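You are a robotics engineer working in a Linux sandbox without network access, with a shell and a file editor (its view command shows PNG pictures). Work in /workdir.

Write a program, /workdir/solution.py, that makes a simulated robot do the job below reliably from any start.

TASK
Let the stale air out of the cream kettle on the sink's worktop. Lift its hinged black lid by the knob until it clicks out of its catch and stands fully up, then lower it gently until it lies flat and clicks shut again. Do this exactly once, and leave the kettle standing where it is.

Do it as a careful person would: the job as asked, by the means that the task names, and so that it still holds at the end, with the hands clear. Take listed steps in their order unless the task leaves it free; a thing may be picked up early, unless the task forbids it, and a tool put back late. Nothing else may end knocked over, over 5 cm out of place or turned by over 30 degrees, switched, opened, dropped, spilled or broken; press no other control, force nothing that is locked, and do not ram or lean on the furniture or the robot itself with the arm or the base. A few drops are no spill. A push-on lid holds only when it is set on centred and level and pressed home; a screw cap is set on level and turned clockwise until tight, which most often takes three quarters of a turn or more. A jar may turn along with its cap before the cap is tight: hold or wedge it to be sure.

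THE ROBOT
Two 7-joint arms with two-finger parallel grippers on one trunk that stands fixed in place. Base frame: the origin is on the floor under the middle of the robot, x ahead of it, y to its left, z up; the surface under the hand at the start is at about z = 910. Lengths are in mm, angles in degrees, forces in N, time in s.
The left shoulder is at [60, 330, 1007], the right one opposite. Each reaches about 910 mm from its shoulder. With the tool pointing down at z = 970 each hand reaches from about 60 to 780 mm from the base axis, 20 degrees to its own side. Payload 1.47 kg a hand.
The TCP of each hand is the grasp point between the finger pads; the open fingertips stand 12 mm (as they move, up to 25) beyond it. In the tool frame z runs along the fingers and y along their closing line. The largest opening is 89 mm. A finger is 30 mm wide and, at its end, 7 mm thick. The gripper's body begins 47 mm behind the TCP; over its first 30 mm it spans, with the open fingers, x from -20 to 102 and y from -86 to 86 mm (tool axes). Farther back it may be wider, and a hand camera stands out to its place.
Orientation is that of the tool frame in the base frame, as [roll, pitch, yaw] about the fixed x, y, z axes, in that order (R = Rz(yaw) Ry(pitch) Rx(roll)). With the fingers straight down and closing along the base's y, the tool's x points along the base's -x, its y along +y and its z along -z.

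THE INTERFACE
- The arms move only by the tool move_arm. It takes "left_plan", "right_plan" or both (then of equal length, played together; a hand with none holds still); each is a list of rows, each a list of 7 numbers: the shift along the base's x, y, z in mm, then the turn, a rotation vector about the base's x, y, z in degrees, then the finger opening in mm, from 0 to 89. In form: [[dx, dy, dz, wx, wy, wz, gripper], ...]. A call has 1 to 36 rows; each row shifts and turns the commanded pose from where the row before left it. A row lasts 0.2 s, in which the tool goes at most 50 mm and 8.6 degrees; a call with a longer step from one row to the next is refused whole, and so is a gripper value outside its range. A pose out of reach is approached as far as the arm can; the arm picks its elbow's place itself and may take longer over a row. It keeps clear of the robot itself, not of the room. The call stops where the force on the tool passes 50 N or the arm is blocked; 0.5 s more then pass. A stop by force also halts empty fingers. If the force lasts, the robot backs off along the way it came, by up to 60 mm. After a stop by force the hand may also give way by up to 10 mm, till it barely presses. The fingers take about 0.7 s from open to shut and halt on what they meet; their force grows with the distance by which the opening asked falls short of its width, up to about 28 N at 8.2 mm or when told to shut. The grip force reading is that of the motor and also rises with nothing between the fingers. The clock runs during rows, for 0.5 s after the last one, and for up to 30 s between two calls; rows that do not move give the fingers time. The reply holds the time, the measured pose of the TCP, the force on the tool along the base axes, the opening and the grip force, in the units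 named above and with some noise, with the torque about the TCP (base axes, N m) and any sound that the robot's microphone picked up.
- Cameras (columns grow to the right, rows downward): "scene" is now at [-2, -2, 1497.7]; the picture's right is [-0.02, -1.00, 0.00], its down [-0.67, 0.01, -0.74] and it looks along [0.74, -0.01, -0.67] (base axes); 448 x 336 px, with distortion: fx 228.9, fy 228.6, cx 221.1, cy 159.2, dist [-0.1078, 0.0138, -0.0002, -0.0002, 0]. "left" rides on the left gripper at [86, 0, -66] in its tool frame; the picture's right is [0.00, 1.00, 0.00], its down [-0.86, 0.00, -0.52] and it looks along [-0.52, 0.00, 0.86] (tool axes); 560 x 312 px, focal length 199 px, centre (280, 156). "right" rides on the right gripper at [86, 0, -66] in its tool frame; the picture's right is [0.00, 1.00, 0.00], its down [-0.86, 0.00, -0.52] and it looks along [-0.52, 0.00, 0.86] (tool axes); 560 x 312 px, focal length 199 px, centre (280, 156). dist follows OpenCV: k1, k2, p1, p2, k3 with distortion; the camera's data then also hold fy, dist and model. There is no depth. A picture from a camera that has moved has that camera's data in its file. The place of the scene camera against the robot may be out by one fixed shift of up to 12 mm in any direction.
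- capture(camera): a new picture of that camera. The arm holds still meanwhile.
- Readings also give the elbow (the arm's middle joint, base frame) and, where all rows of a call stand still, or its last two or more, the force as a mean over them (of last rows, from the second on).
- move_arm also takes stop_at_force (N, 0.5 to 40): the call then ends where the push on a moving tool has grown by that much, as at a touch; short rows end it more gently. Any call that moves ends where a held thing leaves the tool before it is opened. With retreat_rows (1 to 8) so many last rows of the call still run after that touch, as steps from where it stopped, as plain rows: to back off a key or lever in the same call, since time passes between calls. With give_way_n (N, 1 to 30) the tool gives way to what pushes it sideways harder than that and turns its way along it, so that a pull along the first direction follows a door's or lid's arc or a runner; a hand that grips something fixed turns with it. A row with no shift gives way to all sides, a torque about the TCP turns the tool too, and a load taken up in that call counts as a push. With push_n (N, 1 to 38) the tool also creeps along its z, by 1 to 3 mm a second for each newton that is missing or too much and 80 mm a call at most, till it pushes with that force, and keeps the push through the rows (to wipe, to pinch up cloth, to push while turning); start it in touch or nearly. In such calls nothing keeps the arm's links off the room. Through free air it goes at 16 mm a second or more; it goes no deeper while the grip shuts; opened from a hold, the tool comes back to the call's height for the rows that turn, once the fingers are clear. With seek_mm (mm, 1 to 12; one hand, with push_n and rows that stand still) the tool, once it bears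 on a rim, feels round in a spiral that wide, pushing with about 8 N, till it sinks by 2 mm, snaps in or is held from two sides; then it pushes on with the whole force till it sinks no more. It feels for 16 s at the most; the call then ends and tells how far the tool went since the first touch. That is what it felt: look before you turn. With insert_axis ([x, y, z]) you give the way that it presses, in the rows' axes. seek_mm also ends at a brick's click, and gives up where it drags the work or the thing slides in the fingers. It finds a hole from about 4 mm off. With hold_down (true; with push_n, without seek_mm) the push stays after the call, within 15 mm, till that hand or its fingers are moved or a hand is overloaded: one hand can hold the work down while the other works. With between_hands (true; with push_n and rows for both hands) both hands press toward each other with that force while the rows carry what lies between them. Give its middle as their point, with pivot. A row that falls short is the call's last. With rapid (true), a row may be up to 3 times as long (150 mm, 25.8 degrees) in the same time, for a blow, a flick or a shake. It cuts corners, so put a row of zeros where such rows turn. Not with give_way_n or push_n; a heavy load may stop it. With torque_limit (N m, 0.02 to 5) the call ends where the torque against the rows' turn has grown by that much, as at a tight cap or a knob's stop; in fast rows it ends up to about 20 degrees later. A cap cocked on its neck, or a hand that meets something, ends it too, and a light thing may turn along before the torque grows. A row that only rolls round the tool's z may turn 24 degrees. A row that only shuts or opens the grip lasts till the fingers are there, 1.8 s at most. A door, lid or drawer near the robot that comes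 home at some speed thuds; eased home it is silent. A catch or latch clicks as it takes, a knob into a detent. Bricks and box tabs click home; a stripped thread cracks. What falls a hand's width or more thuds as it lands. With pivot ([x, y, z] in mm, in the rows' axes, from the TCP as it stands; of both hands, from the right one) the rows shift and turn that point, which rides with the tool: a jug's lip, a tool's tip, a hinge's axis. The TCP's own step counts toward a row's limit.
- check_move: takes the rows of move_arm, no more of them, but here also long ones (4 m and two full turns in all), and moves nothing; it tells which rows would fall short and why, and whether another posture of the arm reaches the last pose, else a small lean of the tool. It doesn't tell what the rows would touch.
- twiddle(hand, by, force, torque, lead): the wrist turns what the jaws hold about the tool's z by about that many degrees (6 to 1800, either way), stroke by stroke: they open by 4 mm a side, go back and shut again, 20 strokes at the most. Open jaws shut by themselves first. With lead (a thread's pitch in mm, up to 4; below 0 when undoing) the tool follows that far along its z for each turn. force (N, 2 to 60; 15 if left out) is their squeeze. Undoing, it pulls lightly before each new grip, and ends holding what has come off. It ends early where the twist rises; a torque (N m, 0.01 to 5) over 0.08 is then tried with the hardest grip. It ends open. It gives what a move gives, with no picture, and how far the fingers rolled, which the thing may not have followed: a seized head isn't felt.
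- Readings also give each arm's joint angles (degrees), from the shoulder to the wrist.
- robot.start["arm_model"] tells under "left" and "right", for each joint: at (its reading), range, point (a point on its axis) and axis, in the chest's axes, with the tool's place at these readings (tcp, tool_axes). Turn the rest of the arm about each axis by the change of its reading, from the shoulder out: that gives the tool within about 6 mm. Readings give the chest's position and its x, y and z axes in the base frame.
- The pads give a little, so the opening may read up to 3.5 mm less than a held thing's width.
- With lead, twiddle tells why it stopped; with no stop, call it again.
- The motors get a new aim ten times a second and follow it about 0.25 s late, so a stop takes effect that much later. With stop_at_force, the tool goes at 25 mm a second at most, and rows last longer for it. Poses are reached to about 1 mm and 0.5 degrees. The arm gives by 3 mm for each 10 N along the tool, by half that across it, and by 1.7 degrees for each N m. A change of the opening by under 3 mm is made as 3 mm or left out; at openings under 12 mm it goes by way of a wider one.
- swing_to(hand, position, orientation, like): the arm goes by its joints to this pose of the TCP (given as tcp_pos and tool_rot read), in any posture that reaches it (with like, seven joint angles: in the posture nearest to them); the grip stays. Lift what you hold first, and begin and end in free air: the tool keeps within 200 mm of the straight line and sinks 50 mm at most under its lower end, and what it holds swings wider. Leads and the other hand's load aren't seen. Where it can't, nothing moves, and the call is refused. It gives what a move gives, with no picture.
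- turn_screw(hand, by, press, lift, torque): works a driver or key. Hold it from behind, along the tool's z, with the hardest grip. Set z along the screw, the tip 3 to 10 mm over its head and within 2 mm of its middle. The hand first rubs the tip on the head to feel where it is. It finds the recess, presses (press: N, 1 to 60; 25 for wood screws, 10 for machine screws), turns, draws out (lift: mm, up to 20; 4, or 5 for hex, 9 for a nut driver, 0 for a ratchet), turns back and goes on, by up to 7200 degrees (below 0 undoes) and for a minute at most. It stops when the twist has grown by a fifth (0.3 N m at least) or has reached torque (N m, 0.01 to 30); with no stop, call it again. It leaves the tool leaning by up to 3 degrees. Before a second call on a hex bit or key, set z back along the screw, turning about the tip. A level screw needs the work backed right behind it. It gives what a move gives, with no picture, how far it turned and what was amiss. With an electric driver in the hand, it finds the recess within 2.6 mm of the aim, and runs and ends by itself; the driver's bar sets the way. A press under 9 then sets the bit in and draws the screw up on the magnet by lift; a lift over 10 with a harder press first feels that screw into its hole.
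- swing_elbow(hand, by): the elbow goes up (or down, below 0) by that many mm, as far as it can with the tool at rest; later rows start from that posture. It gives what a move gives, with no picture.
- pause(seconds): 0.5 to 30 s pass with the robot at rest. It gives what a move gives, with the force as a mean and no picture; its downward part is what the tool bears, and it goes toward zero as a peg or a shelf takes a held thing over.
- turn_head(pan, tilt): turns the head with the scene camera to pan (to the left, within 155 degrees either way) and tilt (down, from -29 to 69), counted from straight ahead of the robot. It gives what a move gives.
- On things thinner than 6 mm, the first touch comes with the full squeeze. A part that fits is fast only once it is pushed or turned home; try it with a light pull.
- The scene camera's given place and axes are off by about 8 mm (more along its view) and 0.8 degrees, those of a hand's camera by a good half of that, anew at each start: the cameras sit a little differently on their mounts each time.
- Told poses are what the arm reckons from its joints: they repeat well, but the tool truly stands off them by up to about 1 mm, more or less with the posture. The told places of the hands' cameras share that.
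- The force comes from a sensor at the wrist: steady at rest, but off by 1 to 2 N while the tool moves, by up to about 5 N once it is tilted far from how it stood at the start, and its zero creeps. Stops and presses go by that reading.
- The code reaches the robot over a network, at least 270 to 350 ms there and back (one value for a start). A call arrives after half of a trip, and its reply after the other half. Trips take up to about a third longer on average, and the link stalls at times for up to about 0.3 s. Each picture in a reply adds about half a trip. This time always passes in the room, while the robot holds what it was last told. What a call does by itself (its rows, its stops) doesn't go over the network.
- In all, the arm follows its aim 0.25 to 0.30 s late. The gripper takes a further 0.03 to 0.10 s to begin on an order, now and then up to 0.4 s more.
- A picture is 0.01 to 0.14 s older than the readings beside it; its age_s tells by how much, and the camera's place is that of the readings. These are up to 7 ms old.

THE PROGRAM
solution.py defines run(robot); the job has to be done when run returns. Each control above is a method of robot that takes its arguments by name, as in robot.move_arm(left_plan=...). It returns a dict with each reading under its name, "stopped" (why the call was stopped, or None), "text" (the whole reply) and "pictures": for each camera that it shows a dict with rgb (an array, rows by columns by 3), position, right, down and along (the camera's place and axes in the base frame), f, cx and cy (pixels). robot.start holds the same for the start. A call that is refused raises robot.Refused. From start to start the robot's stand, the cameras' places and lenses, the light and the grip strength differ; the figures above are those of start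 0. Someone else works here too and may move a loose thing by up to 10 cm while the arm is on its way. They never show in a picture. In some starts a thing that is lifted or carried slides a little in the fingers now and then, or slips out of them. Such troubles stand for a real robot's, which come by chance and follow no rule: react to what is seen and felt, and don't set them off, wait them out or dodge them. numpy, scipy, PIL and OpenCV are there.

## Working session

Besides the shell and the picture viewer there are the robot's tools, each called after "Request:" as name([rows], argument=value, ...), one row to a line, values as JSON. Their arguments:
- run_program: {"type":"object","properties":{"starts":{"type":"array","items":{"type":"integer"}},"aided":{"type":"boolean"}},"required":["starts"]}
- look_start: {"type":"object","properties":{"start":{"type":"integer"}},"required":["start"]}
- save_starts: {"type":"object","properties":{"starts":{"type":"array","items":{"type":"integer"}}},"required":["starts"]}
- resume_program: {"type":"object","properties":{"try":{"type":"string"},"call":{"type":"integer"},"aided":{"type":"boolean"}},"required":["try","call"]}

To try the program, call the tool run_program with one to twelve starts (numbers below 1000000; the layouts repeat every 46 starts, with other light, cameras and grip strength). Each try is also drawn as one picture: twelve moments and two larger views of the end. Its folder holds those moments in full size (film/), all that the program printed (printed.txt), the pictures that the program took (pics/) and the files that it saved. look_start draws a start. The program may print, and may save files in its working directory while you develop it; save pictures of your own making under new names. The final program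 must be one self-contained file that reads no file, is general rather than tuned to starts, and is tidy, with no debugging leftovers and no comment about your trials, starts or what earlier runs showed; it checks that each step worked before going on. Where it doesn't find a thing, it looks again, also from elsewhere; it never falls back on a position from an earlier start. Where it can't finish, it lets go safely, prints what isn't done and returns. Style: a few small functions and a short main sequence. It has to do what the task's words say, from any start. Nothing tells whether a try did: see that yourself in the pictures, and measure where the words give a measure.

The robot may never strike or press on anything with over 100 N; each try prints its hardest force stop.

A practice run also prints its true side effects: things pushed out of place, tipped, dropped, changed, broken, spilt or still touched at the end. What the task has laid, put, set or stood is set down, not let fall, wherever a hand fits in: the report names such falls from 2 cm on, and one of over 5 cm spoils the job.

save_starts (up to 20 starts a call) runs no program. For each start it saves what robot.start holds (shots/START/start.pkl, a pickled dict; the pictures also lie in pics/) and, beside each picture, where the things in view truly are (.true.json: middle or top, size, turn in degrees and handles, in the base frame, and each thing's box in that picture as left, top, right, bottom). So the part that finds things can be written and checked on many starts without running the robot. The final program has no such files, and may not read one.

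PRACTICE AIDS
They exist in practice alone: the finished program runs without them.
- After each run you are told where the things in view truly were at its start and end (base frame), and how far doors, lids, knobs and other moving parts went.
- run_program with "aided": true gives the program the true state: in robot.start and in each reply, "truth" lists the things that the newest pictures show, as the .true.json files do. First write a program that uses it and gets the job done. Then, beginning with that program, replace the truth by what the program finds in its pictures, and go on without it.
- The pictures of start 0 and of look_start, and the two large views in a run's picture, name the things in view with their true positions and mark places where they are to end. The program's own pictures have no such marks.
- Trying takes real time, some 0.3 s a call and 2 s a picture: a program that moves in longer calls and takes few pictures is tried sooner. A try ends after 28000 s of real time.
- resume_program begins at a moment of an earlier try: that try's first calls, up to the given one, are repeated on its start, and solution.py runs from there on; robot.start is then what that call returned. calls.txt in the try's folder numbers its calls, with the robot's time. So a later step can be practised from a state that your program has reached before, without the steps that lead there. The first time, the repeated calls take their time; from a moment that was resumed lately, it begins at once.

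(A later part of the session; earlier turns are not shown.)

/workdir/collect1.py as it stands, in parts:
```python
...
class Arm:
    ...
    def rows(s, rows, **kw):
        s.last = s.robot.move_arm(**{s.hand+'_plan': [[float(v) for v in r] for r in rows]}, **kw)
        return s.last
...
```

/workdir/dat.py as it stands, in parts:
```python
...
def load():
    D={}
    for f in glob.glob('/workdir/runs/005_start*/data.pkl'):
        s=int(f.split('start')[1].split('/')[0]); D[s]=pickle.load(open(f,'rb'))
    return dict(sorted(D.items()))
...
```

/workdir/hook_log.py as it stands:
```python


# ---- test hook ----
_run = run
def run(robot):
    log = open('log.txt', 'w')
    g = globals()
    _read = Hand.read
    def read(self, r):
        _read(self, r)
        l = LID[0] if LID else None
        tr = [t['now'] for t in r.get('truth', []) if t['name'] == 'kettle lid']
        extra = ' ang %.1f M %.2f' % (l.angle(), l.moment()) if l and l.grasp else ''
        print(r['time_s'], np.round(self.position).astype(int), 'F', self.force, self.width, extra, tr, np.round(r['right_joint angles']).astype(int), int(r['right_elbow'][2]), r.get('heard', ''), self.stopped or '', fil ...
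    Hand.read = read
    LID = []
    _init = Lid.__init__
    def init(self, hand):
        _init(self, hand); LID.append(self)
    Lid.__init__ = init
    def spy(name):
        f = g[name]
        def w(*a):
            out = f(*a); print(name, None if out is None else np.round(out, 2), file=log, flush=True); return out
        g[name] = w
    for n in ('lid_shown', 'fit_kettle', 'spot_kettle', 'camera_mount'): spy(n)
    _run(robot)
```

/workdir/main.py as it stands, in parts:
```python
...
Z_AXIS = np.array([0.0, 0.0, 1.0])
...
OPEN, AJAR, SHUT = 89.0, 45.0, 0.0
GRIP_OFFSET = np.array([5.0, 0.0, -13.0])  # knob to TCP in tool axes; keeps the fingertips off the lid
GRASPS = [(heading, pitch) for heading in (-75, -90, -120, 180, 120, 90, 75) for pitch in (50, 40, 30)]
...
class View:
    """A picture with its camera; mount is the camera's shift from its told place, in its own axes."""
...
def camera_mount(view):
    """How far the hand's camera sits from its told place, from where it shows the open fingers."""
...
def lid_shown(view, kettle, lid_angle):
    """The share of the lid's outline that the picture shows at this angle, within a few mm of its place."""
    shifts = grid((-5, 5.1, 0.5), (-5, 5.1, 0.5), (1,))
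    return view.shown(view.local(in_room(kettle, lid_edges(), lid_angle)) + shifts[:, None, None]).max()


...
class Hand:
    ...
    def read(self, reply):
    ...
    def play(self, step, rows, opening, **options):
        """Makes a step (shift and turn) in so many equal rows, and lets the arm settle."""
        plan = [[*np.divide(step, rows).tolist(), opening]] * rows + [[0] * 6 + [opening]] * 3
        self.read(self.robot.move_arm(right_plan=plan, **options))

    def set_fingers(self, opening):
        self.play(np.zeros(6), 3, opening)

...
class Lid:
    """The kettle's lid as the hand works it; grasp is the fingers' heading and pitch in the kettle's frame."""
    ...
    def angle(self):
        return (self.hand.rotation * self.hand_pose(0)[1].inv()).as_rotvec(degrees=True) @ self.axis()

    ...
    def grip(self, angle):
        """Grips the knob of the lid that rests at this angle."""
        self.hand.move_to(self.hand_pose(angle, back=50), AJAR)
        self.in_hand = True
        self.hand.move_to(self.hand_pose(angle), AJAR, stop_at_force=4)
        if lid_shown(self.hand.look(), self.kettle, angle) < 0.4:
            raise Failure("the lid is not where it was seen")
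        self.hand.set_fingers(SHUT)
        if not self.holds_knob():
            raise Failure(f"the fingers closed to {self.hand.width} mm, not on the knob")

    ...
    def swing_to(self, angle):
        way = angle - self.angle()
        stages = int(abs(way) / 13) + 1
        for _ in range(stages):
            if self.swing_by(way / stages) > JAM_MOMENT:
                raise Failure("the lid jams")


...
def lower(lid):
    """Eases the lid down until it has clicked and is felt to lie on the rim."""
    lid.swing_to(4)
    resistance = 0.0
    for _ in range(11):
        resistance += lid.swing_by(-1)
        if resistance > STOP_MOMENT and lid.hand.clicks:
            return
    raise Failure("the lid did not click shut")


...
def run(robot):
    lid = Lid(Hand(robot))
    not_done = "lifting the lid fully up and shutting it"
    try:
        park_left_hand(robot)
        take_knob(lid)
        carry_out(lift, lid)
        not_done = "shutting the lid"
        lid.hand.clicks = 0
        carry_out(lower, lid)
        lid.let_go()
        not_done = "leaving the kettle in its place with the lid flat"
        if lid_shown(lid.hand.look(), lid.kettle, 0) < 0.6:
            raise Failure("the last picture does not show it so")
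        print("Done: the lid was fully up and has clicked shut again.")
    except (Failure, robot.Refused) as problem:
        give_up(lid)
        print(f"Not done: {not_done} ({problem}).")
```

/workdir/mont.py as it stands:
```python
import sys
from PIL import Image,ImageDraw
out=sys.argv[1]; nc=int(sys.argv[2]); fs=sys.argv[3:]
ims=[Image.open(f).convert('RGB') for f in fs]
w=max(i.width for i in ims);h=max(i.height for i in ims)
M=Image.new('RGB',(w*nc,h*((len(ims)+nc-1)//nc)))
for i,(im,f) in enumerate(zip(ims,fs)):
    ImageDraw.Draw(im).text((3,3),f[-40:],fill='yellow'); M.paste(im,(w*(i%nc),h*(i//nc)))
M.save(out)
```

```bash
cd /workdir && cat runs/011_start28/log.txt; for s in 25 26 27 29; do echo == $s; grep -E "^[a-z]" runs/011_start$s/log.txt; done; ls runs/011_start28/pics
```

```text
0.0 [ 307  -94 1309] F [0. 0. 0.] 88.8  [-0.0] [  42   -6    1   64    0  123 -136] 1304  
6.4 [ 307  -94 1309] F [ 0.  -0.1 -0.3] 88.8  [-0.0] [ 26 -26  -1  92  27 100 -58] 1293  
spot_kettle [ 648.   52. 1122.]
12.5 [ 493   24 1272] F [ 0.2  0.3 -0.4] 88.8  [-0.0] [-20 -23  55 102  -7  44  33] 1289  
camera_mount [ 0.73 -1.39 -5.28]
spot_kettle [ 648.   46. 1122.]
15.7 [ 562   31 1216] F [ 0.2  0.5 -0.1] 88.8  [-0.0] [-39 -10  76 101 -24  37  43] 1297  
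fit_kettle [ 649.85   47.89 1122.35   89.82]
20.8 [ 614   51 1200] F [-0.1  0.2 -0.1] 45.1  ang -0.2 M -0.03 [-0.0] [-96 -22 121  78   8  51  16] 1269  
24.3 [ 645   60 1162] F [0.4 0.3 0.5] 45.1  ang 0.2 M -0.07 [-0.0] [-102  -28  125   77   15   47   13] 1252  
lid_shown 0.7
27.2 [ 646   59 1164] F [-0.8 -1.3  2.9] 23.5  ang 0.2 M 0.21 [-0.0] [-102  -28  124   77   15   47   13] 1252  
30.1 [ 645   50 1177] F [ 0.4 -0.1  0.9] 23.5  ang 12.7 M -0.10 [11.4] [-102  -21  126   86   21   37   11] 1270  
33.0 [ 646   37 1190] F [0.2 0.2 0.8] 23.5  ang 25.6 M -0.08 [24.1] [-103  -14  129   93   32   29    5] 1283  
35.9 [ 645   20 1200] F [0.2 0.3 0.1] 23.5  ang 38.8 M -0.03 [37.1] [-108   -9  135   98   52   23   -8] 1290  
38.7 [ 645    3 1206] F [ 1.  -0.6  0. ] 23.5  ang 51.9 M -0.00 [50.0] [-111   -6  138  101   79   22  -28] 1294  
41.6 [ 645  -15 1208] F [0.7 0.1 0.7] 23.5  ang 64.7 M 0.04 [62.7] [-113   -4  136  104  103   27  -45] 1297  
44.4 [ 645  -34 1206] F [ 2.2  0.7 -0.3] 23.5  ang 77.9 M 0.05 [75.9] [-114   -2  133  110  122   38  -56] 1298  
46.1 [ 645  -35 1205] F [ 0.1 -0.5 -0.6] 23.5  ang 78.6 M 0.09 [76.7] [-114   -2  133  110  122   39  -55] 1298  
47.8 [ 645  -37 1205] F [-0.3 -0.7  1.7] 23.5  ang 79.7 M 0.07 [77.7] [-114   -2  133  110  124   40  -56] 1298  
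49.4 [ 645  -38 1204] F [ 0.  -0.8  2.3] 23.5  ang 80.6 M 0.07 [78.7] [-114   -2  133  111  125   40  -56] 1299  
51.1 [ 645  -39 1204] F [-0.1 -1.   2.2] 23.5  ang 81.8 M 0.12 [79.7] [-114   -2  132  111  126   41  -57] 1299  
52.8 [ 645  -41 1204] F [-0.2 -0.8  2.1] 23.5  ang 82.8 M 0.07 [80.8] [-114   -2  132  112  127   42  -58] 1299  
54.5 [ 645  -42 1203] F [-0.3 -0.6  2.3] 23.5  ang 83.8 M 0.03 [81.8] [-114   -2  132  112  128   43  -58] 1299  
56.1 [ 645  -43 1203] F [0.6 1.3 3. ] 23.5  ang 84.5 M -0.28 [82.0] [-114   -2  132  112  128   45  -58] 1297  
60.0 [ 645  -43 1203] F [0.9 1.4 3. ] 23.5  ang 84.6 M -0.20 [82.0] [-114   -2  132  112  128   45  -58] 1297  
62.6 [ 645  -28 1207] F [-0.1  0.7  1.3] 23.5  ang 73.7 M 0.05 [71.2] [-112   -3  132  108  116   34  -52] 1298  
65.3 [ 645  -11 1208] F [-0.3  0.3  0.3] 23.5  ang 61.6 M 0.03 [59.3] [-108   -4  132  103   98   26  -40] 1296  
68.0 [ 645    5 1205] F [-0.4  1.   0.5] 23.5  ang 50.3 M -0.02 [47.9] [-105   -7  130  100   76   23  -25] 1294  
70.7 [ 645   21 1200] F [-0.2  1.6  2.2] 23.5  ang 39.0 M -0.01 [36.6] [-104  -10  131   98   54   24   -9] 1290  
73.3 [ 645   36 1191] F [-0.4  1.1  0.3] 23.5  ang 27.2 M -0.07 [24.7] [-99 -15 124  93  38  29   2] 1282  
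75.9 [ 645   47 1180] F [-0.5  1.2  0.3] 23.5  ang 15.8 M -0.04 [13.3] [-97 -22 120  87  29  37   7] 1269  
78.6 [ 645   57 1166] F [-3.2  0.7  0.4] 23.5  ang 4.0 M -0.09 [1.6] [-99 -28 119  79  22  46  10] 1253  
80.2 [ 646   58 1165] F [-3.   0.8  0. ] 23.5  ang 3.1 M -0.10 [0.6] [-99 -29 119  79  22  46  10] 1252 click 
81.9 [ 645   58 1164] F [-0.2  1.5 -0.1] 23.5  ang 2.3 M 0.03 [-0.0] [-99 -29 119  78  21  47  10] 1250  
83.5 [ 645   58 1164] F [0.3 1.4 2.3] 23.5  ang 1.7 M 0.28 [-0.0] [-99 -30 119  78  21  47  10] 1249  
85.8 [ 646   59 1163] F [ 0.1  0.3 -0.2] 44.4  ang 1.2 M -0.05 [-0.0] [-99 -30 119  78  21  47  10] 1248  
88.5 [ 553   32 1277] F [ 0.1  0.3 -0.1] 44.4  ang 1.3 M -0.07 [-0.0] [-74 -13 103  77   1  61  20] 1288  
lid_shown 1.0
== 25
spot_kettle [ 570.  -44. 1122.]
camera_mount [ 4.79  3.11 -4.34]
spot_kettle [ 600.  -50. 1122.]
fit_kettle [ 598.33  -50.43 1120.08   90.03]
lid_shown 0.84
lid_shown 1.0
== 26
spot_kettle [ 648.  -56. 1122.]
camera_mount [ -0.58  -1.06 -11.77]
spot_kettle [ 654.  -50. 1122.]
fit_kettle [ 649.19  -51.12 1122.73   90.08]
lid_shown 0.89
lid_shown 0.98
== 27
spot_kettle [ 684.   10. 1122.]
camera_mount [ 4.11  2.89 -2.86]
spot_kettle [ 702.   -2. 1122.]
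fit_kettle [ 699.26   -1.66 1122.28   89.93]
lid_shown 0.82
lid_shown 1.0
== 29
spot_kettle [ 612.   -8. 1122.]
camera_mount [  0.84   1.73 -12.51]
spot_kettle [ 654.   -2. 1122.]
fit_kettle [ 650.     -1.64 1123.16   90.44]
lid_shown 0.82
lid_shown 1.0
000_left.json
000_left.png
000_right.json
000_right.png
000_scene.json
000_scene.png
005_scene.json
005_scene.png
007_right.json
007_right.png
010_right.json
010_right.png
015_right.json
015_right.png
054_right.json
054_right.png
```

View /workdir/runs/011_start28/film.png

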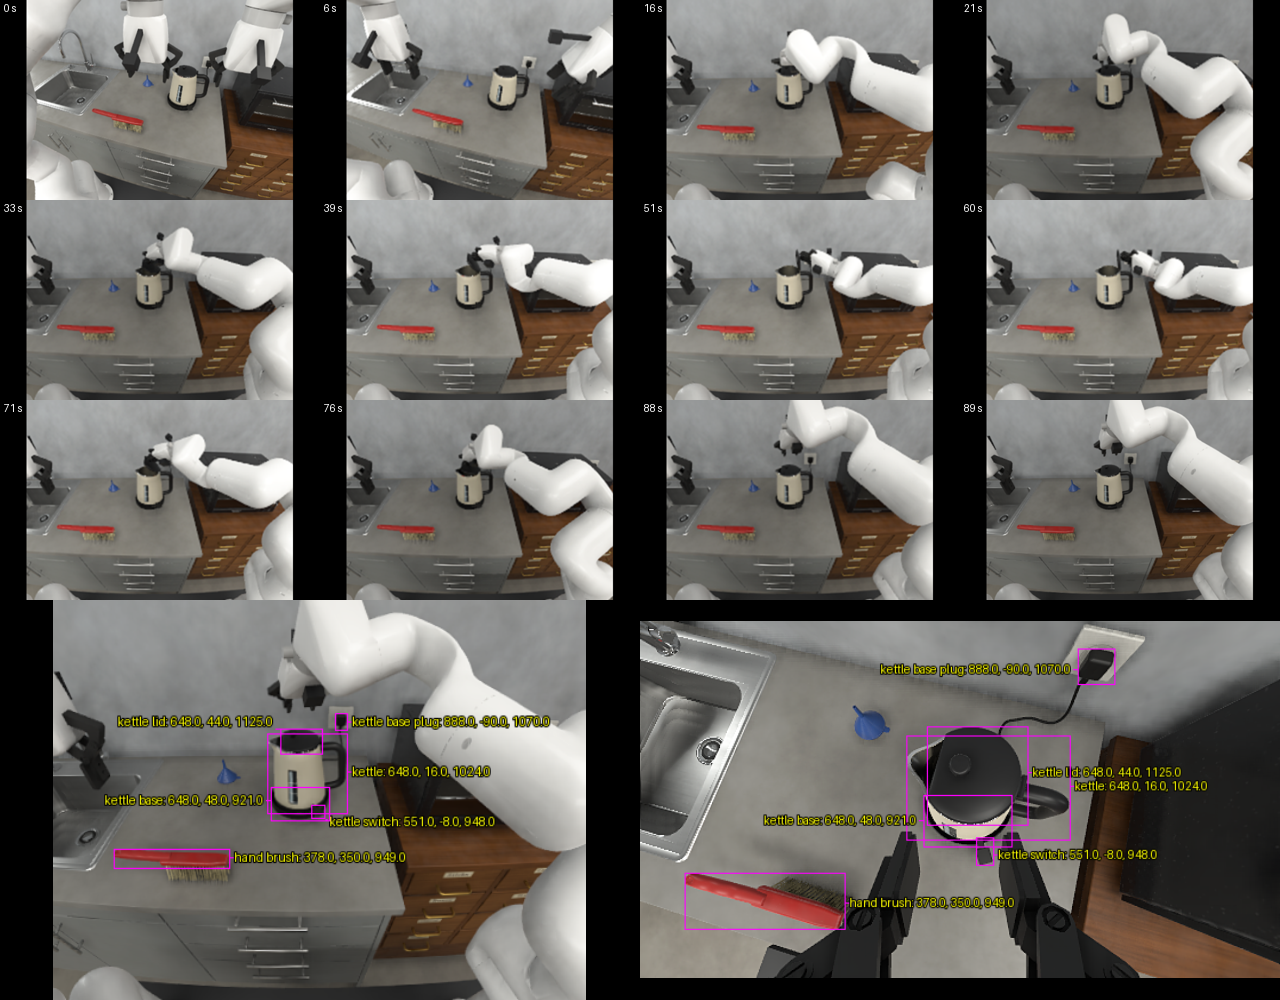

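```bash
cd /workdir && for s in 25 26 27 29; do echo == $s; grep -E "ang " runs/011_start$s/log.txt | cut -c1-150 | awk '{print}' | sed -n '2,4p;6p;9,10p;13,17p;19,40p' | sed -E 's/\[ *[0-9-]+ +[0-9-]+ +[0-9]+\] F//' ; done
```

```text
== 25
24.1  [-0.7 -1.1  2.6] 44.9  ang -0.1 M 0.16 [-0.0] [-59 -18  80 104  15  40   5] 1288  
26.9  [-0.9 -2.1  5.1] 23.6  ang -0.0 M 0.33 [-0.0] [-58 -19  79 104  16  40   4] 1287  
29.6  [ 0.4 -0.6  2.5] 23.6  ang 10.8 M -0.01 [9.2] [-47 -15  68 108  25  35   0] 1295  
35.2  [0.4 0.3 2.9] 23.6  ang 33.5 M 0.03 [31.3] [-30 -15  47 114  59  32 -20] 1299  
43.2  [1.4 1.2 3.5] 23.6  ang 67.3 M 0.03 [65.0] [-22 -15  30 122 104  47 -44] 1301  
46.0  [0.8 0.9 4.2] 23.6  ang 78.4 M 0.04 [76.2] [-22 -14  26 126 115  55 -48] 1303  
51.0  [0.6 0.1 4.7] 23.6  ang 81.8 M 0.08 [79.7] [-22 -14  25 128 118  58 -49] 1302  
52.7  [ 0.4 -0.2  5.9] 23.6  ang 82.8 M 0.05 [80.7] [-22 -14  25 128 119  59 -49] 1303  
54.4  [-1.7 -0.1  5.4] 23.6  ang 83.7 M 0.03 [81.6] [-22 -13  24 128 119  59 -50] 1302  
56.2  [1.5 1.  5.1] 23.6  ang 84.3 M -0.17 [82.0] [-22 -14  24 129 120  59 -50] 1303  
60.0  [0.6 0.7 5.3] 23.6  ang 84.3 M -0.18 [82.0] [-22 -14  24 129 120  59 -50] 1303  
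65.3  [ 0.8 -0.1  4.6] 23.6  ang 61.5 M 0.06 [59.2] [-21 -16  31 120  98  43 -41] 1300  
68.0  [1.1 0.1 3.8] 23.6  ang 49.6 M 0.05 [47.2] [-24 -16  37 117  83  37 -33] 1299  
70.8  [-2.2 -0.7  2.9] 23.6  ang 38.1 M 0.03 [35.4] [-27 -15  44 114  65  33 -23] 1300  
73.4  [-1.5  0.   2.8] 23.6  ang 26.7 M 0.01 [23.7] [-32 -14  51 112  46  31 -12] 1299  
76.1  [-2.7  0.2  0.6] 23.6  ang 15.5 M -0.00 [12.4] [-39 -14  61 110  28  33  -1] 1298  
78.7  [0.3 0.4 0.1] 23.6  ang 3.9 M 0.00 [0.8] [-52 -15  75 106  14  37   6] 1293  
80.4  [-0.7 -1.4 -0.3] 23.6  ang 3.1 M 0.10 [-0.0] [-53 -15  76 105  13  38   7] 1293 click 
82.1  [-0.9 -3.   0.9] 23.6  ang 2.4 M 0.39 [-0.0] [-54 -15  77 105  12  38   7] 1292  
84.3  [-0.1 -0.1 -0.1] 45.6  ang 1.9 M 0.01 [-0.0] [-54 -15  78 105  12  38   7] 1293  
87.0  [-0.2 -0.1 -0.2] 45.6  ang 1.9 M 0.03 [-0.0] [-32 -29  46 100  23  60   0] 1281  
== 26
23.7  [ 0.  -0.2  0.3] 45.3  ang 0.1 M 0.04 [-0.0] [-30  16  68  92 -36  46  34] 1282  
26.6  [ 0.6 -2.5  1.6] 23.6  ang 0.0 M 0.17 [-0.0] [-30  16  68  92 -36  47  34] 1282  
29.4  [ 0.4 -2.2 -0.2] 23.6  ang 13.0 M -0.02 [12.8] [-47  14  80  98 -23  35  29] 1287  
35.1  [ 2.8 -1.5 -0.6] 23.6  ang 38.9 M -0.06 [38.3] [-68  28  99 110 -14  17  28] 1268  
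43.6  [ 0.4 -1.  -0.9] 23.6  ang 77.9 M -0.03 [77.0] [-67  63 102 124 -13  -8  23] 1149  
45.3  [ 0.4 -0.6 -0.6] 23.6  ang 78.8 M -0.06 [77.8] [-67  64 102 124 -13  -9  22] 1145  
50.2  [ 0.4 -0.8 -0.7] 23.6  ang 81.9 M -0.02 [80.9] [-67  68 102 124 -14 -10  22] 1128  
51.8  [-0.3 -0.8 -0.3] 23.6  ang 83.1 M -0.11 [82.0] [-66  69 102 125 -14 -11  22] 1122  
53.4  [0.2 1.4 0.9] 23.6  ang 83.7 M -0.40 [82.0] [-66  70 102 125 -14 -11  22] 1119  
57.2  [-0.4  1.1 -0.5] 23.6  ang 84.0 M -0.12 [82.0] [-66  70 102 125 -14 -11  22] 1118  
59.9  [ 0.   0.6 -0.1] 23.6  ang 73.0 M 0.00 [71.1] [-68  58 102 122 -12  -5  23] 1169  
65.1  [ 0.   0.4 -0.4] 23.6  ang 50.1 M -0.01 [48.3] [-69  37 101 114 -12  10  26] 1246  
67.8  [-0.2  0.2 -1.4] 23.6  ang 38.6 M 0.01 [36.9] [-67  28  99 109 -13  18  27] 1268  
70.4  [ 0.   0.9 -0.4] 23.6  ang 27.0 M 0.00 [25.4] [-62  20  93 104 -15  26  27] 1283  
73.0  [-0.7  1.1 -1.2] 23.6  ang 15.5 M -0.04 [13.9] [-50  14  82  99 -19  33  28] 1289  
75.7  [-1.   0.8 -1.1] 23.6  ang 4.1 M -0.04 [2.6] [-34  15  70  94 -31  43  32] 1286  
77.3  [-0.1  1.7 -0.3] 23.6  ang 3.2 M -0.05 [1.7] [-33  15  69  93 -32  44  32] 1284  
78.9  [-0.4  0.5 -1.4] 23.6  ang 2.1 M -0.02 [0.7] [-32  15  68  93 -33  45  33] 1283 click 
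80.6  [-0.3  0.9 -0.3] 23.6  ang 1.3 M 0.07 [-0.0] [-31  16  68  92 -34  46  33] 1283  
82.2  [0.1 0.2 2.4] 23.6  ang 0.8 M 0.44 [-0.0] [-30  16  67  92 -35  46  33] 1282  
84.5  [ 0.1 -0.1  0.1] 44.3  ang -0.0 M 0.02 [-0.0] [-29  16  67  92 -36  46  33] 1284  
87.1  [ 0.3 -0.1  0. ] 44.3  ang 0.0 M 0.02 [-0.0] [-38 -17  57  91  10  58   6] 1296  
== 27
25.2  [ 0.1 -0.1  0.1] 44.8  ang 0.1 M 0.04 [-0.0] [-112  -31  125   73   23   48    3] 1242  
28.2  [ 0.  -1.   2.8] 23.6  ang 0.1 M 0.27 [-0.0] [-112  -31  125   73   23   48    3] 1242  
31.2  [ 0.7 -1.   1. ] 23.6  ang 12.9 M 0.07 [12.4] [-113  -25  128   80   32   41   -1] 1259  
37.1  [ 0.3 -1.   0.9] 23.6  ang 38.9 M 0.05 [38.1] [-122  -14  139   90   61   32  -18] 1281  
45.9  [ 0.6 -1.7 -0.7] 23.6  ang 77.8 M 0.08 [76.8] [-131  -10  140  103  117   48  -48] 1289  
47.6  [ 0.7 -1.4 -0.6] 23.6  ang 79.3 M 0.11 [78.2] [-136  -10  145  104  117   49  -48] 1288  
52.7  [ 0.2 -0.6 -1.3] 23.6  ang 82.0 M 0.11 [80.9] [-136  -10  145  105  120   51  -49] 1288  
54.5  [-0.1 -1.2 -0.6] 23.6  ang 83.1 M 0.01 [82.0] [-137  -10  144  105  122   52  -50] 1289  
56.4  [ 0.4  0.9 -0.2] 23.6  ang 83.8 M -0.27 [82.0] [-137  -10  144  106  123   52  -50] 1289  
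60.4  [ 0.3  1.6 -0.1] 23.6  ang 84.0 M -0.19 [82.0] [-137  -10  144  106  123   53  -50] 1289  
63.1  [-0.1  0.7 -0.3] 23.6  ang 72.9 M 0.13 [71.0] [-133  -10  143  101  110   44  -46] 1289  
68.5  [ 0.1  0.2 -0.5] 23.6  ang 50.4 M 0.10 [48.7] [-128  -12  144   94   78   33  -28] 1285  
71.2  [0.1 0.3 0.3] 23.6  ang 38.8 M 0.05 [37.2] [-123  -14  140   90   60   32  -17] 1280  
74.0  [0.  0.5 0. ] 23.6  ang 27.3 M 0.08 [25.6] [-118  -18  134   86   45   34   -8] 1273  
76.7  [0.1 0.8 0.6] 23.6  ang 16.1 M 0.02 [14.3] [-116  -22  132   81   32   39    0] 1264  
79.5  [-2.3  0.2 -0.7] 23.6  ang 4.6 M 0.01 [3.0] [-113  -29  128   75   25   46    3] 1249  
81.3  [-0.4  1.5 -0.5] 23.6  ang 3.7 M -0.01 [2.0] [-113  -29  128   75   24   46    3] 1248  
83.1  [-0.6  0.9 -0.9] 23.6  ang 2.8 M 0.05 [1.1] [-113  -29  127   74   23   46    3] 1247  
84.8  [-0.5  0.8 -0.6] 23.6  ang 1.8 M 0.08 [0.2] [-113  -30  127   74   23   47    3] 1245 click 
86.5  [0.9 0.4 2.3] 23.6  ang 1.3 M 0.58 [-0.0] [-113  -30  127   73   23   47    3] 1244  
89.1  [ 0.  -0.2 -0.2] 44.4  ang 0.3 M 0.05 [-0.0] [-113  -31  127   73   22   48    4] 1242  
91.9  [ 0.  -0.4  0.2] 44.4  ang 0.3 M 0.14 [-0.0] [-92 -13 116  75   4  60  13] 1287  
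== 29
24.8  [ 0.3 -0.2 -0.2] 44.9  ang 0.1 M 0.02 [-0.0] [-96 -23 116  86  17  44   7] 1266  
27.9  [0.7 0.6 1.9] 23.5  ang -0.0 M 0.09 [-0.0] [-95 -23 116  86  17  44   6] 1266  
30.6  [0.5 0.7 0.3] 23.5  ang 10.8 M -0.01 [10.6] [-95 -17 117  91  23  38   5] 1280  
36.1  [ 0.3 -0.4  0.2] 23.5  ang 33.2 M 0.04 [32.9] [-99  -6 122 100  44  27  -8] 1295  
44.2  [-0.9 -1.1 -2.4] 23.5  ang 66.6 M 0.08 [66.0] [-102    1  120  108  100   34  -46] 1301  
46.9  [ 0.2 -1.6 -0.9] 23.5  ang 77.7 M 0.09 [77.0] [-102    2  117  112  114   42  -53] 1300  
52.0  [ 0.5 -1.  -1.7] 23.5  ang 80.8 M 0.08 [80.0] [-102    2  116  114  118   45  -54] 1300  
53.7  [ 0.3 -1.1 -0.7] 23.5  ang 81.9 M 0.07 [81.1] [-102    2  115  114  119   46  -54] 1300  
55.4  [ 0.1 -1.2 -1.1] 23.5  ang 82.8 M 0.08 [82.0] [-102    2  115  114  120   46  -55] 1300  
57.1  [ 0.6  0.7 -0.3] 23.5  ang 83.5 M -0.15 [82.0] [-102    2  115  115  121   47  -55] 1300  
61.0  [ 0.7  1.2 -0.7] 23.5  ang 83.7 M -0.03 [82.0] [-102    2  115  115  121   47  -55] 1300  
66.3  [ 0.   0.5 -1.7] 23.5  ang 61.6 M 0.04 [60.3] [-98   1 117 107  92  30 -40] 1300  
69.0  [ 0.1  0.2 -0.8] 23.5  ang 50.2 M 0.05 [48.9] [-95  -2 118 104  74  26 -28] 1299  
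71.8  [-0.5  0.1  1.2] 23.5  ang 38.5 M 0.05 [37.4] [-97  -5 120 102  53  26 -14] 1296  
74.5  [0.3 0.3 0.1] 23.5  ang 26.9 M 0.02 [25.8] [-94 -10 116  98  39  30  -4] 1291  
77.2  [0.5 2.1 0.4] 23.5  ang 15.6 M -0.02 [14.5] [-92 -17 112  93  30  36   1] 1282  
79.9  [-0.7  1.9 -0.5] 23.5  ang 4.4 M -0.03 [3.3] [-92 -24 110  88  25  43   3] 1268  
81.7  [ 0.8  2.  -0.2] 23.5  ang 3.6 M -0.01 [2.5] [-92 -24 110  87  24  43   3] 1265  
83.4  [ 0.   1.7 -0.6] 23.5  ang 2.6 M -0.04 [1.5] [-92 -25 110  87  24  44   3] 1265  
85.1  [-0.3  0.6 -0.5] 23.5  ang 1.5 M -0.04 [0.4] [-92 -26 110  86  24  45   3] 1263 click 
86.7  [1.  1.1 1.3] 23.5  ang 0.8 M 0.27 [-0.0] [-93 -26 110  86  23  45   3] 1261  
89.0  [ 0.3 -0.2  0. ] 44.5  ang 0.3 M 0.03 [-0.0] [-93 -26 110  86  23  45   3] 1262  
91.7  [0.4 0.  0. ] 44.5  ang 0.3 M 0.00 [-0.0] [-53 -14  77  84   7  60  12] 1294  
```

```bash
cd /workdir && cat > t_shown.py <<'EOF'
from main import *
import json,glob,sys,re
from PIL import Image
def pic(f):
    d=json.load(open(f)); d={k:(np.array(v) if isinstance(v,list) else v) for k,v in d.items()}
    d['rgb']=np.array(Image.open(f[:-4]+'png').convert('RGB')); return d
if __name__=='__main__':
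  np.set_printoptions(precision=2,suppress=True,linewidth=200)
  for r in sorted(glob.glob('runs/011_start*')):
    fs=sorted(glob.glob(r+'/pics/*_right.json'))[1:]
    m=camera_mount(View(pic(fs[0])))
    log=open(r+'/log.txt').read(); k=np.array(re.search(r'fit_kettle \[(.*)\]',log).group(1).split(),float)
    for f in fs[2:]:
        v=View(pic(f),m)
        out=[[lid_shown(v,k+[d*np.cos(a),d*np.sin(a),0,0],0) for a in np.radians(range(0,360,45))] for d in (8,12,20,40)]
        print(f[-26:],'%.2f'%lid_shown(v,k,0),'min/max at 8,12,20,40:',np.min(out,1),np.max(out,1),'up: %.2f'%lid_shown(v,k,82), 'lid 5,10,20:',np.array([lid_shown(v,k,a) for a in (5,10,20)]))
EOF
python3 t_shown.py; python3 mont.py pics/a.png 3 runs/011_start25/pics/0{07,10,15}_right.png runs/011_start27/pics/0{07,10,15}_right.png 2>&1 || ls runs/011_start25/pics runs/011_start27/pics
```

```text
tart25/pics/015_right.json 0.84 min/max at 8,12,20,40: [0.27 0.11 0.05 0.09] [0.89 0.43 0.23 0.16] up: 0.05 lid 5,10,20: [0.86 0.55 0.43]
tart25/pics/053_right.json 1.00 min/max at 8,12,20,40: [0.95 0.41 0.16 0.16] [1.   0.68 0.5  0.39] up: 0.30 lid 5,10,20: [1.   0.91 0.73]
tart26/pics/015_right.json 0.89 min/max at 8,12,20,40: [0.27 0.18 0.07 0.11] [0.86 0.36 0.2  0.2 ] up: 0.05 lid 5,10,20: [0.59 0.55 0.52]
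tart26/pics/053_right.json 0.98 min/max at 8,12,20,40: [0.8  0.34 0.16 0.07] [0.98 0.66 0.5  0.36] up: 0.20 lid 5,10,20: [0.98 0.86 0.73]
tart27/pics/015_right.json 0.82 min/max at 8,12,20,40: [0.25 0.14 0.02 0.09] [0.77 0.39 0.2  0.18] up: 0.05 lid 5,10,20: [0.57 0.52 0.27]
tart27/pics/055_right.json 1.00 min/max at 8,12,20,40: [0.95 0.27 0.14 0.11] [1.   0.66 0.52 0.36] up: 0.32 lid 5,10,20: [1.   0.84 0.73]
tart28/pics/015_right.json 0.70 min/max at 8,12,20,40: [0.23 0.14 0.02 0.11] [0.7  0.34 0.2  0.18] up: 0.07 lid 5,10,20: [0.64 0.52 0.5 ]
tart28/pics/054_right.json 1.00 min/max at 8,12,20,40: [0.89 0.27 0.18 0.07] [1.   0.64 0.5  0.34] up: 0.25 lid 5,10,20: [1.   0.84 0.73]
tart29/pics/015_right.json 0.82 min/max at 8,12,20,40: [0.3  0.18 0.07 0.11] [0.84 0.48 0.3  0.18] up: 0.05 lid 5,10,20: [0.77 0.59 0.32]
tart29/pics/056_right.json 1.00 min/max at 8,12,20,40: [0.84 0.3  0.18 0.07] [1.   0.75 0.5  0.36] up: 0.30 lid 5,10,20: [1.   0.86 0.75]
```

View /workdir/pics/a.png

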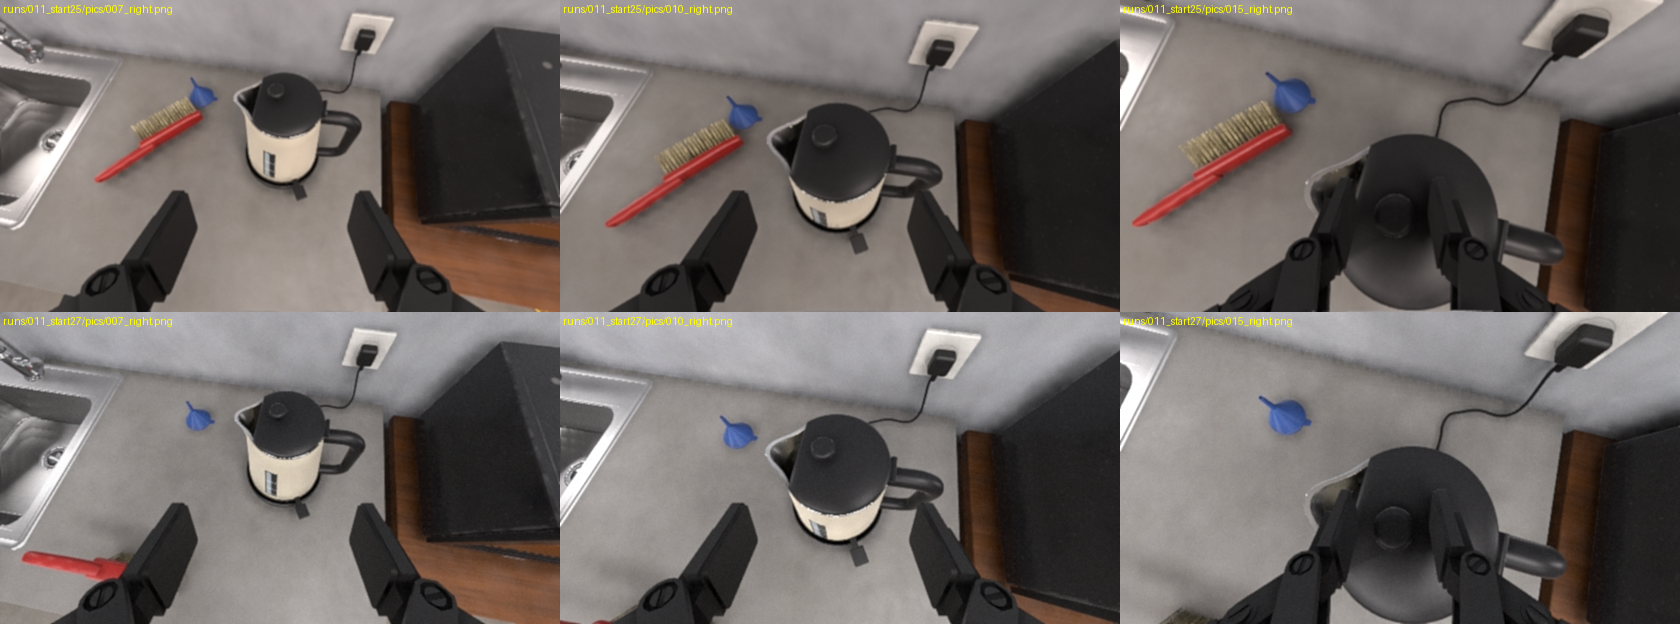

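```bash
cd /workdir && python3 - <<'EOF'
s=open('main.py').read()
s=s.replace("GRIP_OFFSET = np.array([5.0, 0.0, -13.0])","GRIP_OFFSET = np.array([6.5, 0.0, -15.0])")
s=s.replace("self.kettle, angle) < 0.4:","self.kettle, angle) < 0.5:")
s=s.replace("lid.kettle, 0) < 0.6:","lid.kettle, 0) < 0.75:")
s=s.replace("""    lid.swing_to(4)
    resistance = 0.0
    for _ in range(11):""","""    lid.swing_to(7)
    resistance = 0.0
    for _ in range(14):""")
open('main.py','w').write(s)
EOF
cat > mk.py <<'EOF'
import sys,pickle
# usage: mk.py start=scenario ...
sc={}
for a in sys.argv[1:]:
    s,c=a.split('=',1); st=pickle.load(open(f'shots/{s}/start.pkl','rb'))
    sc[str(st['head pan, tilt'])]=eval(c)
hook='''
SC=%r
_run2=run
def run(robot):
    c=SC[str(robot.start['head pan, tilt'])]; print(c); g=globals()
    f=g['fit_kettle']; errs=list(c.get('err',[]))
    def fit(*a): return f(*a)+(errs.pop(0) if errs else 0)
    g['fit_kettle']=fit
    sw=Lid.swing_by; slips=list(c.get('slip',[]))
    def swing(self,d):
        if slips and np.sign(d)==slips[0][0] and np.sign(d)*(self.angle()-slips[0][1])>0:
            slips.pop(0); h=self.hand; h.set_fingers(34); h.play(np.r_[-28*h.rotation.apply(Z_AXIS),0,0,0],3,34); h.set_fingers(SHUT)
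        return sw(self,d)
    Lid.swing_by=swing
    _run2(robot)
'''%sc
open('solution.py','w').write(open('main.py').read()+open('hook_log.py').read()+hook)
EOF
cat > summ.py <<'EOF'
import sys,glob,re,numpy as np
for r in sorted(glob.glob(sys.argv[1])):
    L=open(r+'/log.txt').read().split('\n'); rows=[]
    for l in L:
        m=re.match(r'([\d.]+) \[.*?\] F \[(.*?)\] ([\d.]+)  ang (\S+) M (\S+) \[(.*?)\] \[(.*?)\] (\d+) (.*)',l)
        if m: rows.append(dict(F=np.array(m[2].split(),float),w=float(m[3]),a=float(m[4]),M=float(m[5]),lid=float(m[6]) if m[6] else np.nan,q=np.array(m[7].split(),int),e=int(m[8]),x=m[9]))
    held=[x for x in rows if 20<x['w']<28]
    if not held: print(r,'never held'); continue
    Q=np.array([x['q'] for x in held]); lag=np.array([x['a']-x['lid'] for x in held if 1<x['lid']<81] or [np.nan])
    print(r[5:],'Fgrip',held[0]['F'],'w',held[0]['w'],'Fmax %.1f'%max(np.linalg.norm(x['F']) for x in held),'lag %.1f..%.1f'%(lag.min(),lag.max()),'top %.1f'%max(x['a'] for x in held),'end %.1f'%held[-1]['a'],'click@',[x['a'] for x in rows if 'click' in x['x']],'|J1| %d |J3| %d |J5| %d J6 %d |J7| %d'%(abs(Q[:,0]).max(),abs(Q[:,2]).max(),abs(Q[:,4]).max(),Q[:,5].min(),abs(Q[:,6]).max()),'elb',min(x['e'] for x in held),[l.split(' ',1)[1] for l in L if l.startswith(('lid_shown','fit_k'))])
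EOF
python3 mk.py "30=dict(err=[[0,0,4,0]])" "31=dict(err=[[0,0,-4,0]])" "32=dict(err=[[0,4,0,0]])" "33=dict(err=[[-4,0,2,0]])" "34=dict(err=[[4,0,0,3]])" "35=dict(err=[[0,-4,0,-2]])" "0=dict()"
```

```text
(no output)
```

Request:
run_program(starts=[30,31,32,33,34,35,0], aided=true)

```text
start 30: the program ran to its end; ended at 105 s after 46 calls; force stops 0; side effects: none; picture: runs/012_start30/film.png
truly, at the start (base frame, mm): kettle lid middle [649.0, -56.0, 1125.0], turned to -0.0 degrees (shut 0.0, open 82.0); hand brush middle [378.0, 250.0, 949.0], turned -90.0 degrees
truly, at the end (base frame, mm): kettle lid middle [649.0, -55.0, 1125.0], turned to -0.0 degrees (shut 0.0, open 82.0); kettle middle [649.0, -83.0, 1024.0], turned -89.0 degrees; kettle switch middle [552.0, -108.0, 948.0], turned to 0.0 degrees (shut 0.0, open 14.0); hand brush middle [378.0, 250.0, 949.0], turned -90.0 degrees; kettle base middle [648.0, -51.0, 921.0], turned -90.0 degrees; kettle base plug middle [888.0, -190.0, 1070.0], turned -90.0 degrees
truly, parts that move: kettle lid turns from 0 (shut) to 82 (open) degrees: -0 at the start, -0 to 82 on the way, -0 at the end; kettle switch turns from 0 (shut) to 14 (open) degrees: 0 at the start, 0 to 0 on the way, 0 at the end; top sink unit drawer slides from 0 (shut) to 475 (open) mm: 0 at the start, 0 to 0 on the way, 0 at the end
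{'err': [[0, 0, 4, 0]]}
Done: the lid was fully up and has clicked shut again.

start 31: the program ran to its end; ended at 49 s after 24 calls; force stops 0; side effects: none; picture: runs/012_start31/film.png
truly, at the start (base frame, mm): kettle lid middle [699.0, -6.0, 1125.0], turned to -0.0 degrees (shut 0.0, open 82.0); hand brush middle [428.0, 299.0, 949.0], turned -90.0 degrees
truly, at the end (base frame, mm): kettle lid middle [698.0, -6.0, 1125.0], turned to -0.0 degrees (shut 0.0, open 82.0); kettle middle [698.0, -34.0, 1024.0], turned -90.0 degrees; kettle switch middle [601.0, -58.0, 948.0], turned to 0.0 degrees (shut 0.0, open 14.0); kettle base middle [698.0, -2.0, 921.0], turned -90.0 degrees; hand brush middle [428.0, 299.0, 949.0], turned -90.0 degrees; kettle base plug middle [938.0, -140.0, 1070.0], turned -90.0 degrees; kettle base cord middle [888.0, -88.0, 938.0]
truly, parts that move: kettle lid turns from 0 (shut) to 82 (open) degrees: -0 at the start, -0 to 12 on the way, -0 at the end; kettle switch turns from 0 (shut) to 14 (open) degrees: 0 at the start, 0 to 0 on the way, 0 at the end; top sink unit drawer slides from 0 (shut) to 475 (open) mm: 0 at the start, 0 to 0 on the way, 0 at the end
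{'err': [[0, 0, -4, 0]]}
Not done: lifting the lid fully up and shutting it (the lid jams).

start 32: the program ran to its end; ended at 96 s after 44 calls; force stops 0; side effects: none; picture: runs/012_start32/film.png
truly, at the start (base frame, mm): kettle lid middle [649.0, 44.0, 1125.0], turned to -0.0 degrees (shut 0.0, open 82.0); hand brush middle [378.0, 350.0, 949.0], turned -90.0 degrees; kettle switch middle [551.0, -8.0, 948.0], turned to 0.0 degrees (shut 0.0, open 14.0)
truly, at the end (base frame, mm): kettle lid middle [648.0, 46.0, 1125.0], turned to -0.0 degrees (shut 0.0, open 82.0); kettle middle [647.0, 18.0, 1024.0], turned -90.0 degrees; kettle switch middle [551.0, -6.0, 948.0], turned to 0.0 degrees (shut 0.0, open 14.0); hand brush middle [378.0, 350.0, 949.0], turned -90.0 degrees; kettle base middle [648.0, 48.0, 921.0], turned -90.0 degrees; kettle base plug middle [888.0, -90.0, 1070.0], turned -90.0 degrees
truly, parts that move: kettle lid turns from 0 (shut) to 82 (open) degrees: -0 at the start, -0 to 82 on the way, -0 at the end; kettle switch turns from 0 (shut) to 14 (open) degrees: 0 at the start, 0 to 0 on the way, 0 at the end; top sink unit drawer slides from 0 (shut) to 475 (open) mm: 0 at the start, 0 to 0 on the way, 0 at the end
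{'err': [[0, 4, 0, 0]]}
Done: the lid was fully up and has clicked shut again.

start 33: the program ran to its end; ended at 110 s after 49 calls; force stops 0; side effects: none; picture: runs/012_start33/film.png
truly, at the start (base frame, mm): kettle lid middle [649.0, -6.0, 1125.0], turned to -0.0 degrees (shut 0.0, open 82.0); hand brush middle [378.0, 300.0, 949.0], turned -90.0 degrees
truly, at the end (base frame, mm): kettle lid middle [648.0, -4.0, 1125.0], turned to -0.0 degrees (shut 0.0, open 82.0); kettle middle [648.0, -32.0, 1024.0], turned -89.0 degrees; kettle switch middle [552.0, -57.0, 948.0], turned to 0.0 degrees (shut 0.0, open 14.0); hand brush middle [378.0, 300.0, 949.0], turned -90.0 degrees; kettle base middle [648.0, -2.0, 921.0], turned -90.0 degrees; kettle base plug middle [888.0, -140.0, 1070.0], turned -90.0 degrees
truly, parts that move: kettle lid turns from 0 (shut) to 82 (open) degrees: -0 at the start, -0 to 82 on the way, -0 at the end; kettle switch turns from 0 (shut) to 14 (open) degrees: 0 at the start, 0 to 0 on the way, 0 at the end; top sink unit drawer slides from 0 (shut) to 475 (open) mm: 0 at the start, 0 to 0 on the way, 0 at the end
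{'err': [[-4, 0, 2, 0]]}
Not done: lifting the lid fully up and shutting it (the lid's upper stop was not felt).

start 34: the program ran to its end; ended at 105 s after 49 calls; force stops 0; side effects: none; picture: runs/012_start34/film.png
truly, at the start (base frame, mm): kettle lid middle [699.0, -6.0, 1125.0], turned to -0.0 degrees (shut 0.0, open 82.0); hand brush middle [428.0, 299.0, 949.0], turned -90.0 degrees
truly, at the end (base frame, mm): kettle lid middle [700.0, -7.0, 1125.0], turned to -0.0 degrees (shut 0.0, open 82.0); kettle middle [700.0, -35.0, 1024.0], turned -88.0 degrees; kettle switch middle [605.0, -63.0, 948.0], turned to 0.0 degrees (shut 0.0, open 14.0); kettle base middle [698.0, -2.0, 921.0], turned -90.0 degrees; hand brush middle [428.0, 299.0, 949.0], turned -90.0 degrees; kettle base plug middle [938.0, -140.0, 1070.0], turned -90.0 degrees
truly, parts that move: kettle lid turns from 0 (shut) to 82 (open) degrees: -0 at the start, -0 to 82 on the way, -0 at the end; kettle switch turns from 0 (shut) to 14 (open) degrees: 0 at the start, 0 to 0 on the way, 0 at the end; top sink unit drawer slides from 0 (shut) to 475 (open) mm: 0 at the start, 0 to 0 on the way, 0 at the end
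{'err': [[4, 0, 0, 3]]}
Done: the lid was fully up and has clicked shut again.

start 35: the program ran to its end; ended at 110 s after 51 calls; force stops 0; side effects: none; picture: runs/012_start35/film.png
truly, at the start (base frame, mm): kettle lid middle [649.0, 44.0, 1125.0], turned to -0.0 degrees (shut 0.0, open 82.0); hand brush middle [378.0, 350.0, 949.0], turned -90.0 degrees; kettle switch middle [551.0, -8.0, 948.0], turned to 0.0 degrees (shut 0.0, open 14.0)
truly, at the end (base frame, mm): kettle lid middle [649.0, 42.0, 1125.0], turned to -0.0 degrees (shut 0.0, open 82.0); kettle middle [647.0, 14.0, 1024.0], turned -92.0 degrees; kettle switch middle [550.0, -7.0, 948.0], turned to 0.0 degrees (shut 0.0, open 14.0); hand brush middle [378.0, 350.0, 949.0], turned -90.0 degrees; kettle base middle [648.0, 47.0, 921.0], turned -90.0 degrees; kettle base plug middle [888.0, -90.0, 1070.0], turned -90.0 degrees
truly, parts that move: kettle lid turns from 0 (shut) to 82 (open) degrees: -0 at the start, -0 to 82 on the way, -0 at the end; kettle switch turns from 0 (shut) to 14 (open) degrees: 0 at the start, 0 to 0 on the way, 0 at the end; top sink unit drawer slides from 0 (shut) to 475 (open) mm: 0 at the start, 0 to 0 on the way, 0 at the end
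{'err': [[0, -4, 0, -2]]}
Done: the lid was fully up and has clicked shut again.

start 0: the program ran to its end; ended at 95 s after 43 calls; force stops 0; side effects: none; picture: runs/012_start0/film.png
truly, at the start (base frame, mm): kettle lid middle [599.0, -56.0, 1125.0], turned to -0.0 degrees (shut 0.0, open 82.0); kettle switch middle [501.0, -108.0, 948.0], turned to 0.0 degrees (shut 0.0, open 14.0)
truly, at the end (base frame, mm): kettle lid middle [599.0, -56.0, 1125.0], turned to -0.0 degrees (shut 0.0, open 82.0); kettle middle [598.0, -84.0, 1024.0], turned -90.0 degrees; kettle switch middle [502.0, -108.0, 948.0], turned to 0.0 degrees (shut 0.0, open 14.0); kettle base middle [598.0, -52.0, 921.0], turned -90.0 degrees; kettle base plug middle [838.0, -190.0, 1070.0], turned -90.0 degrees
truly, parts that move: kettle lid turns from 0 (shut) to 82 (open) degrees: -0 at the start, -0 to 82 on the way, -0 at the end; kettle switch turns from 0 (shut) to 14 (open) degrees: 0 at the start, 0 to 0 on the way, 0 at the end; top sink unit drawer slides from 0 (shut) to 475 (open) mm: 0 at the start, 0 to 0 on the way, 0 at the end
{}
Done: the lid was fully up and has clicked shut again.
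```

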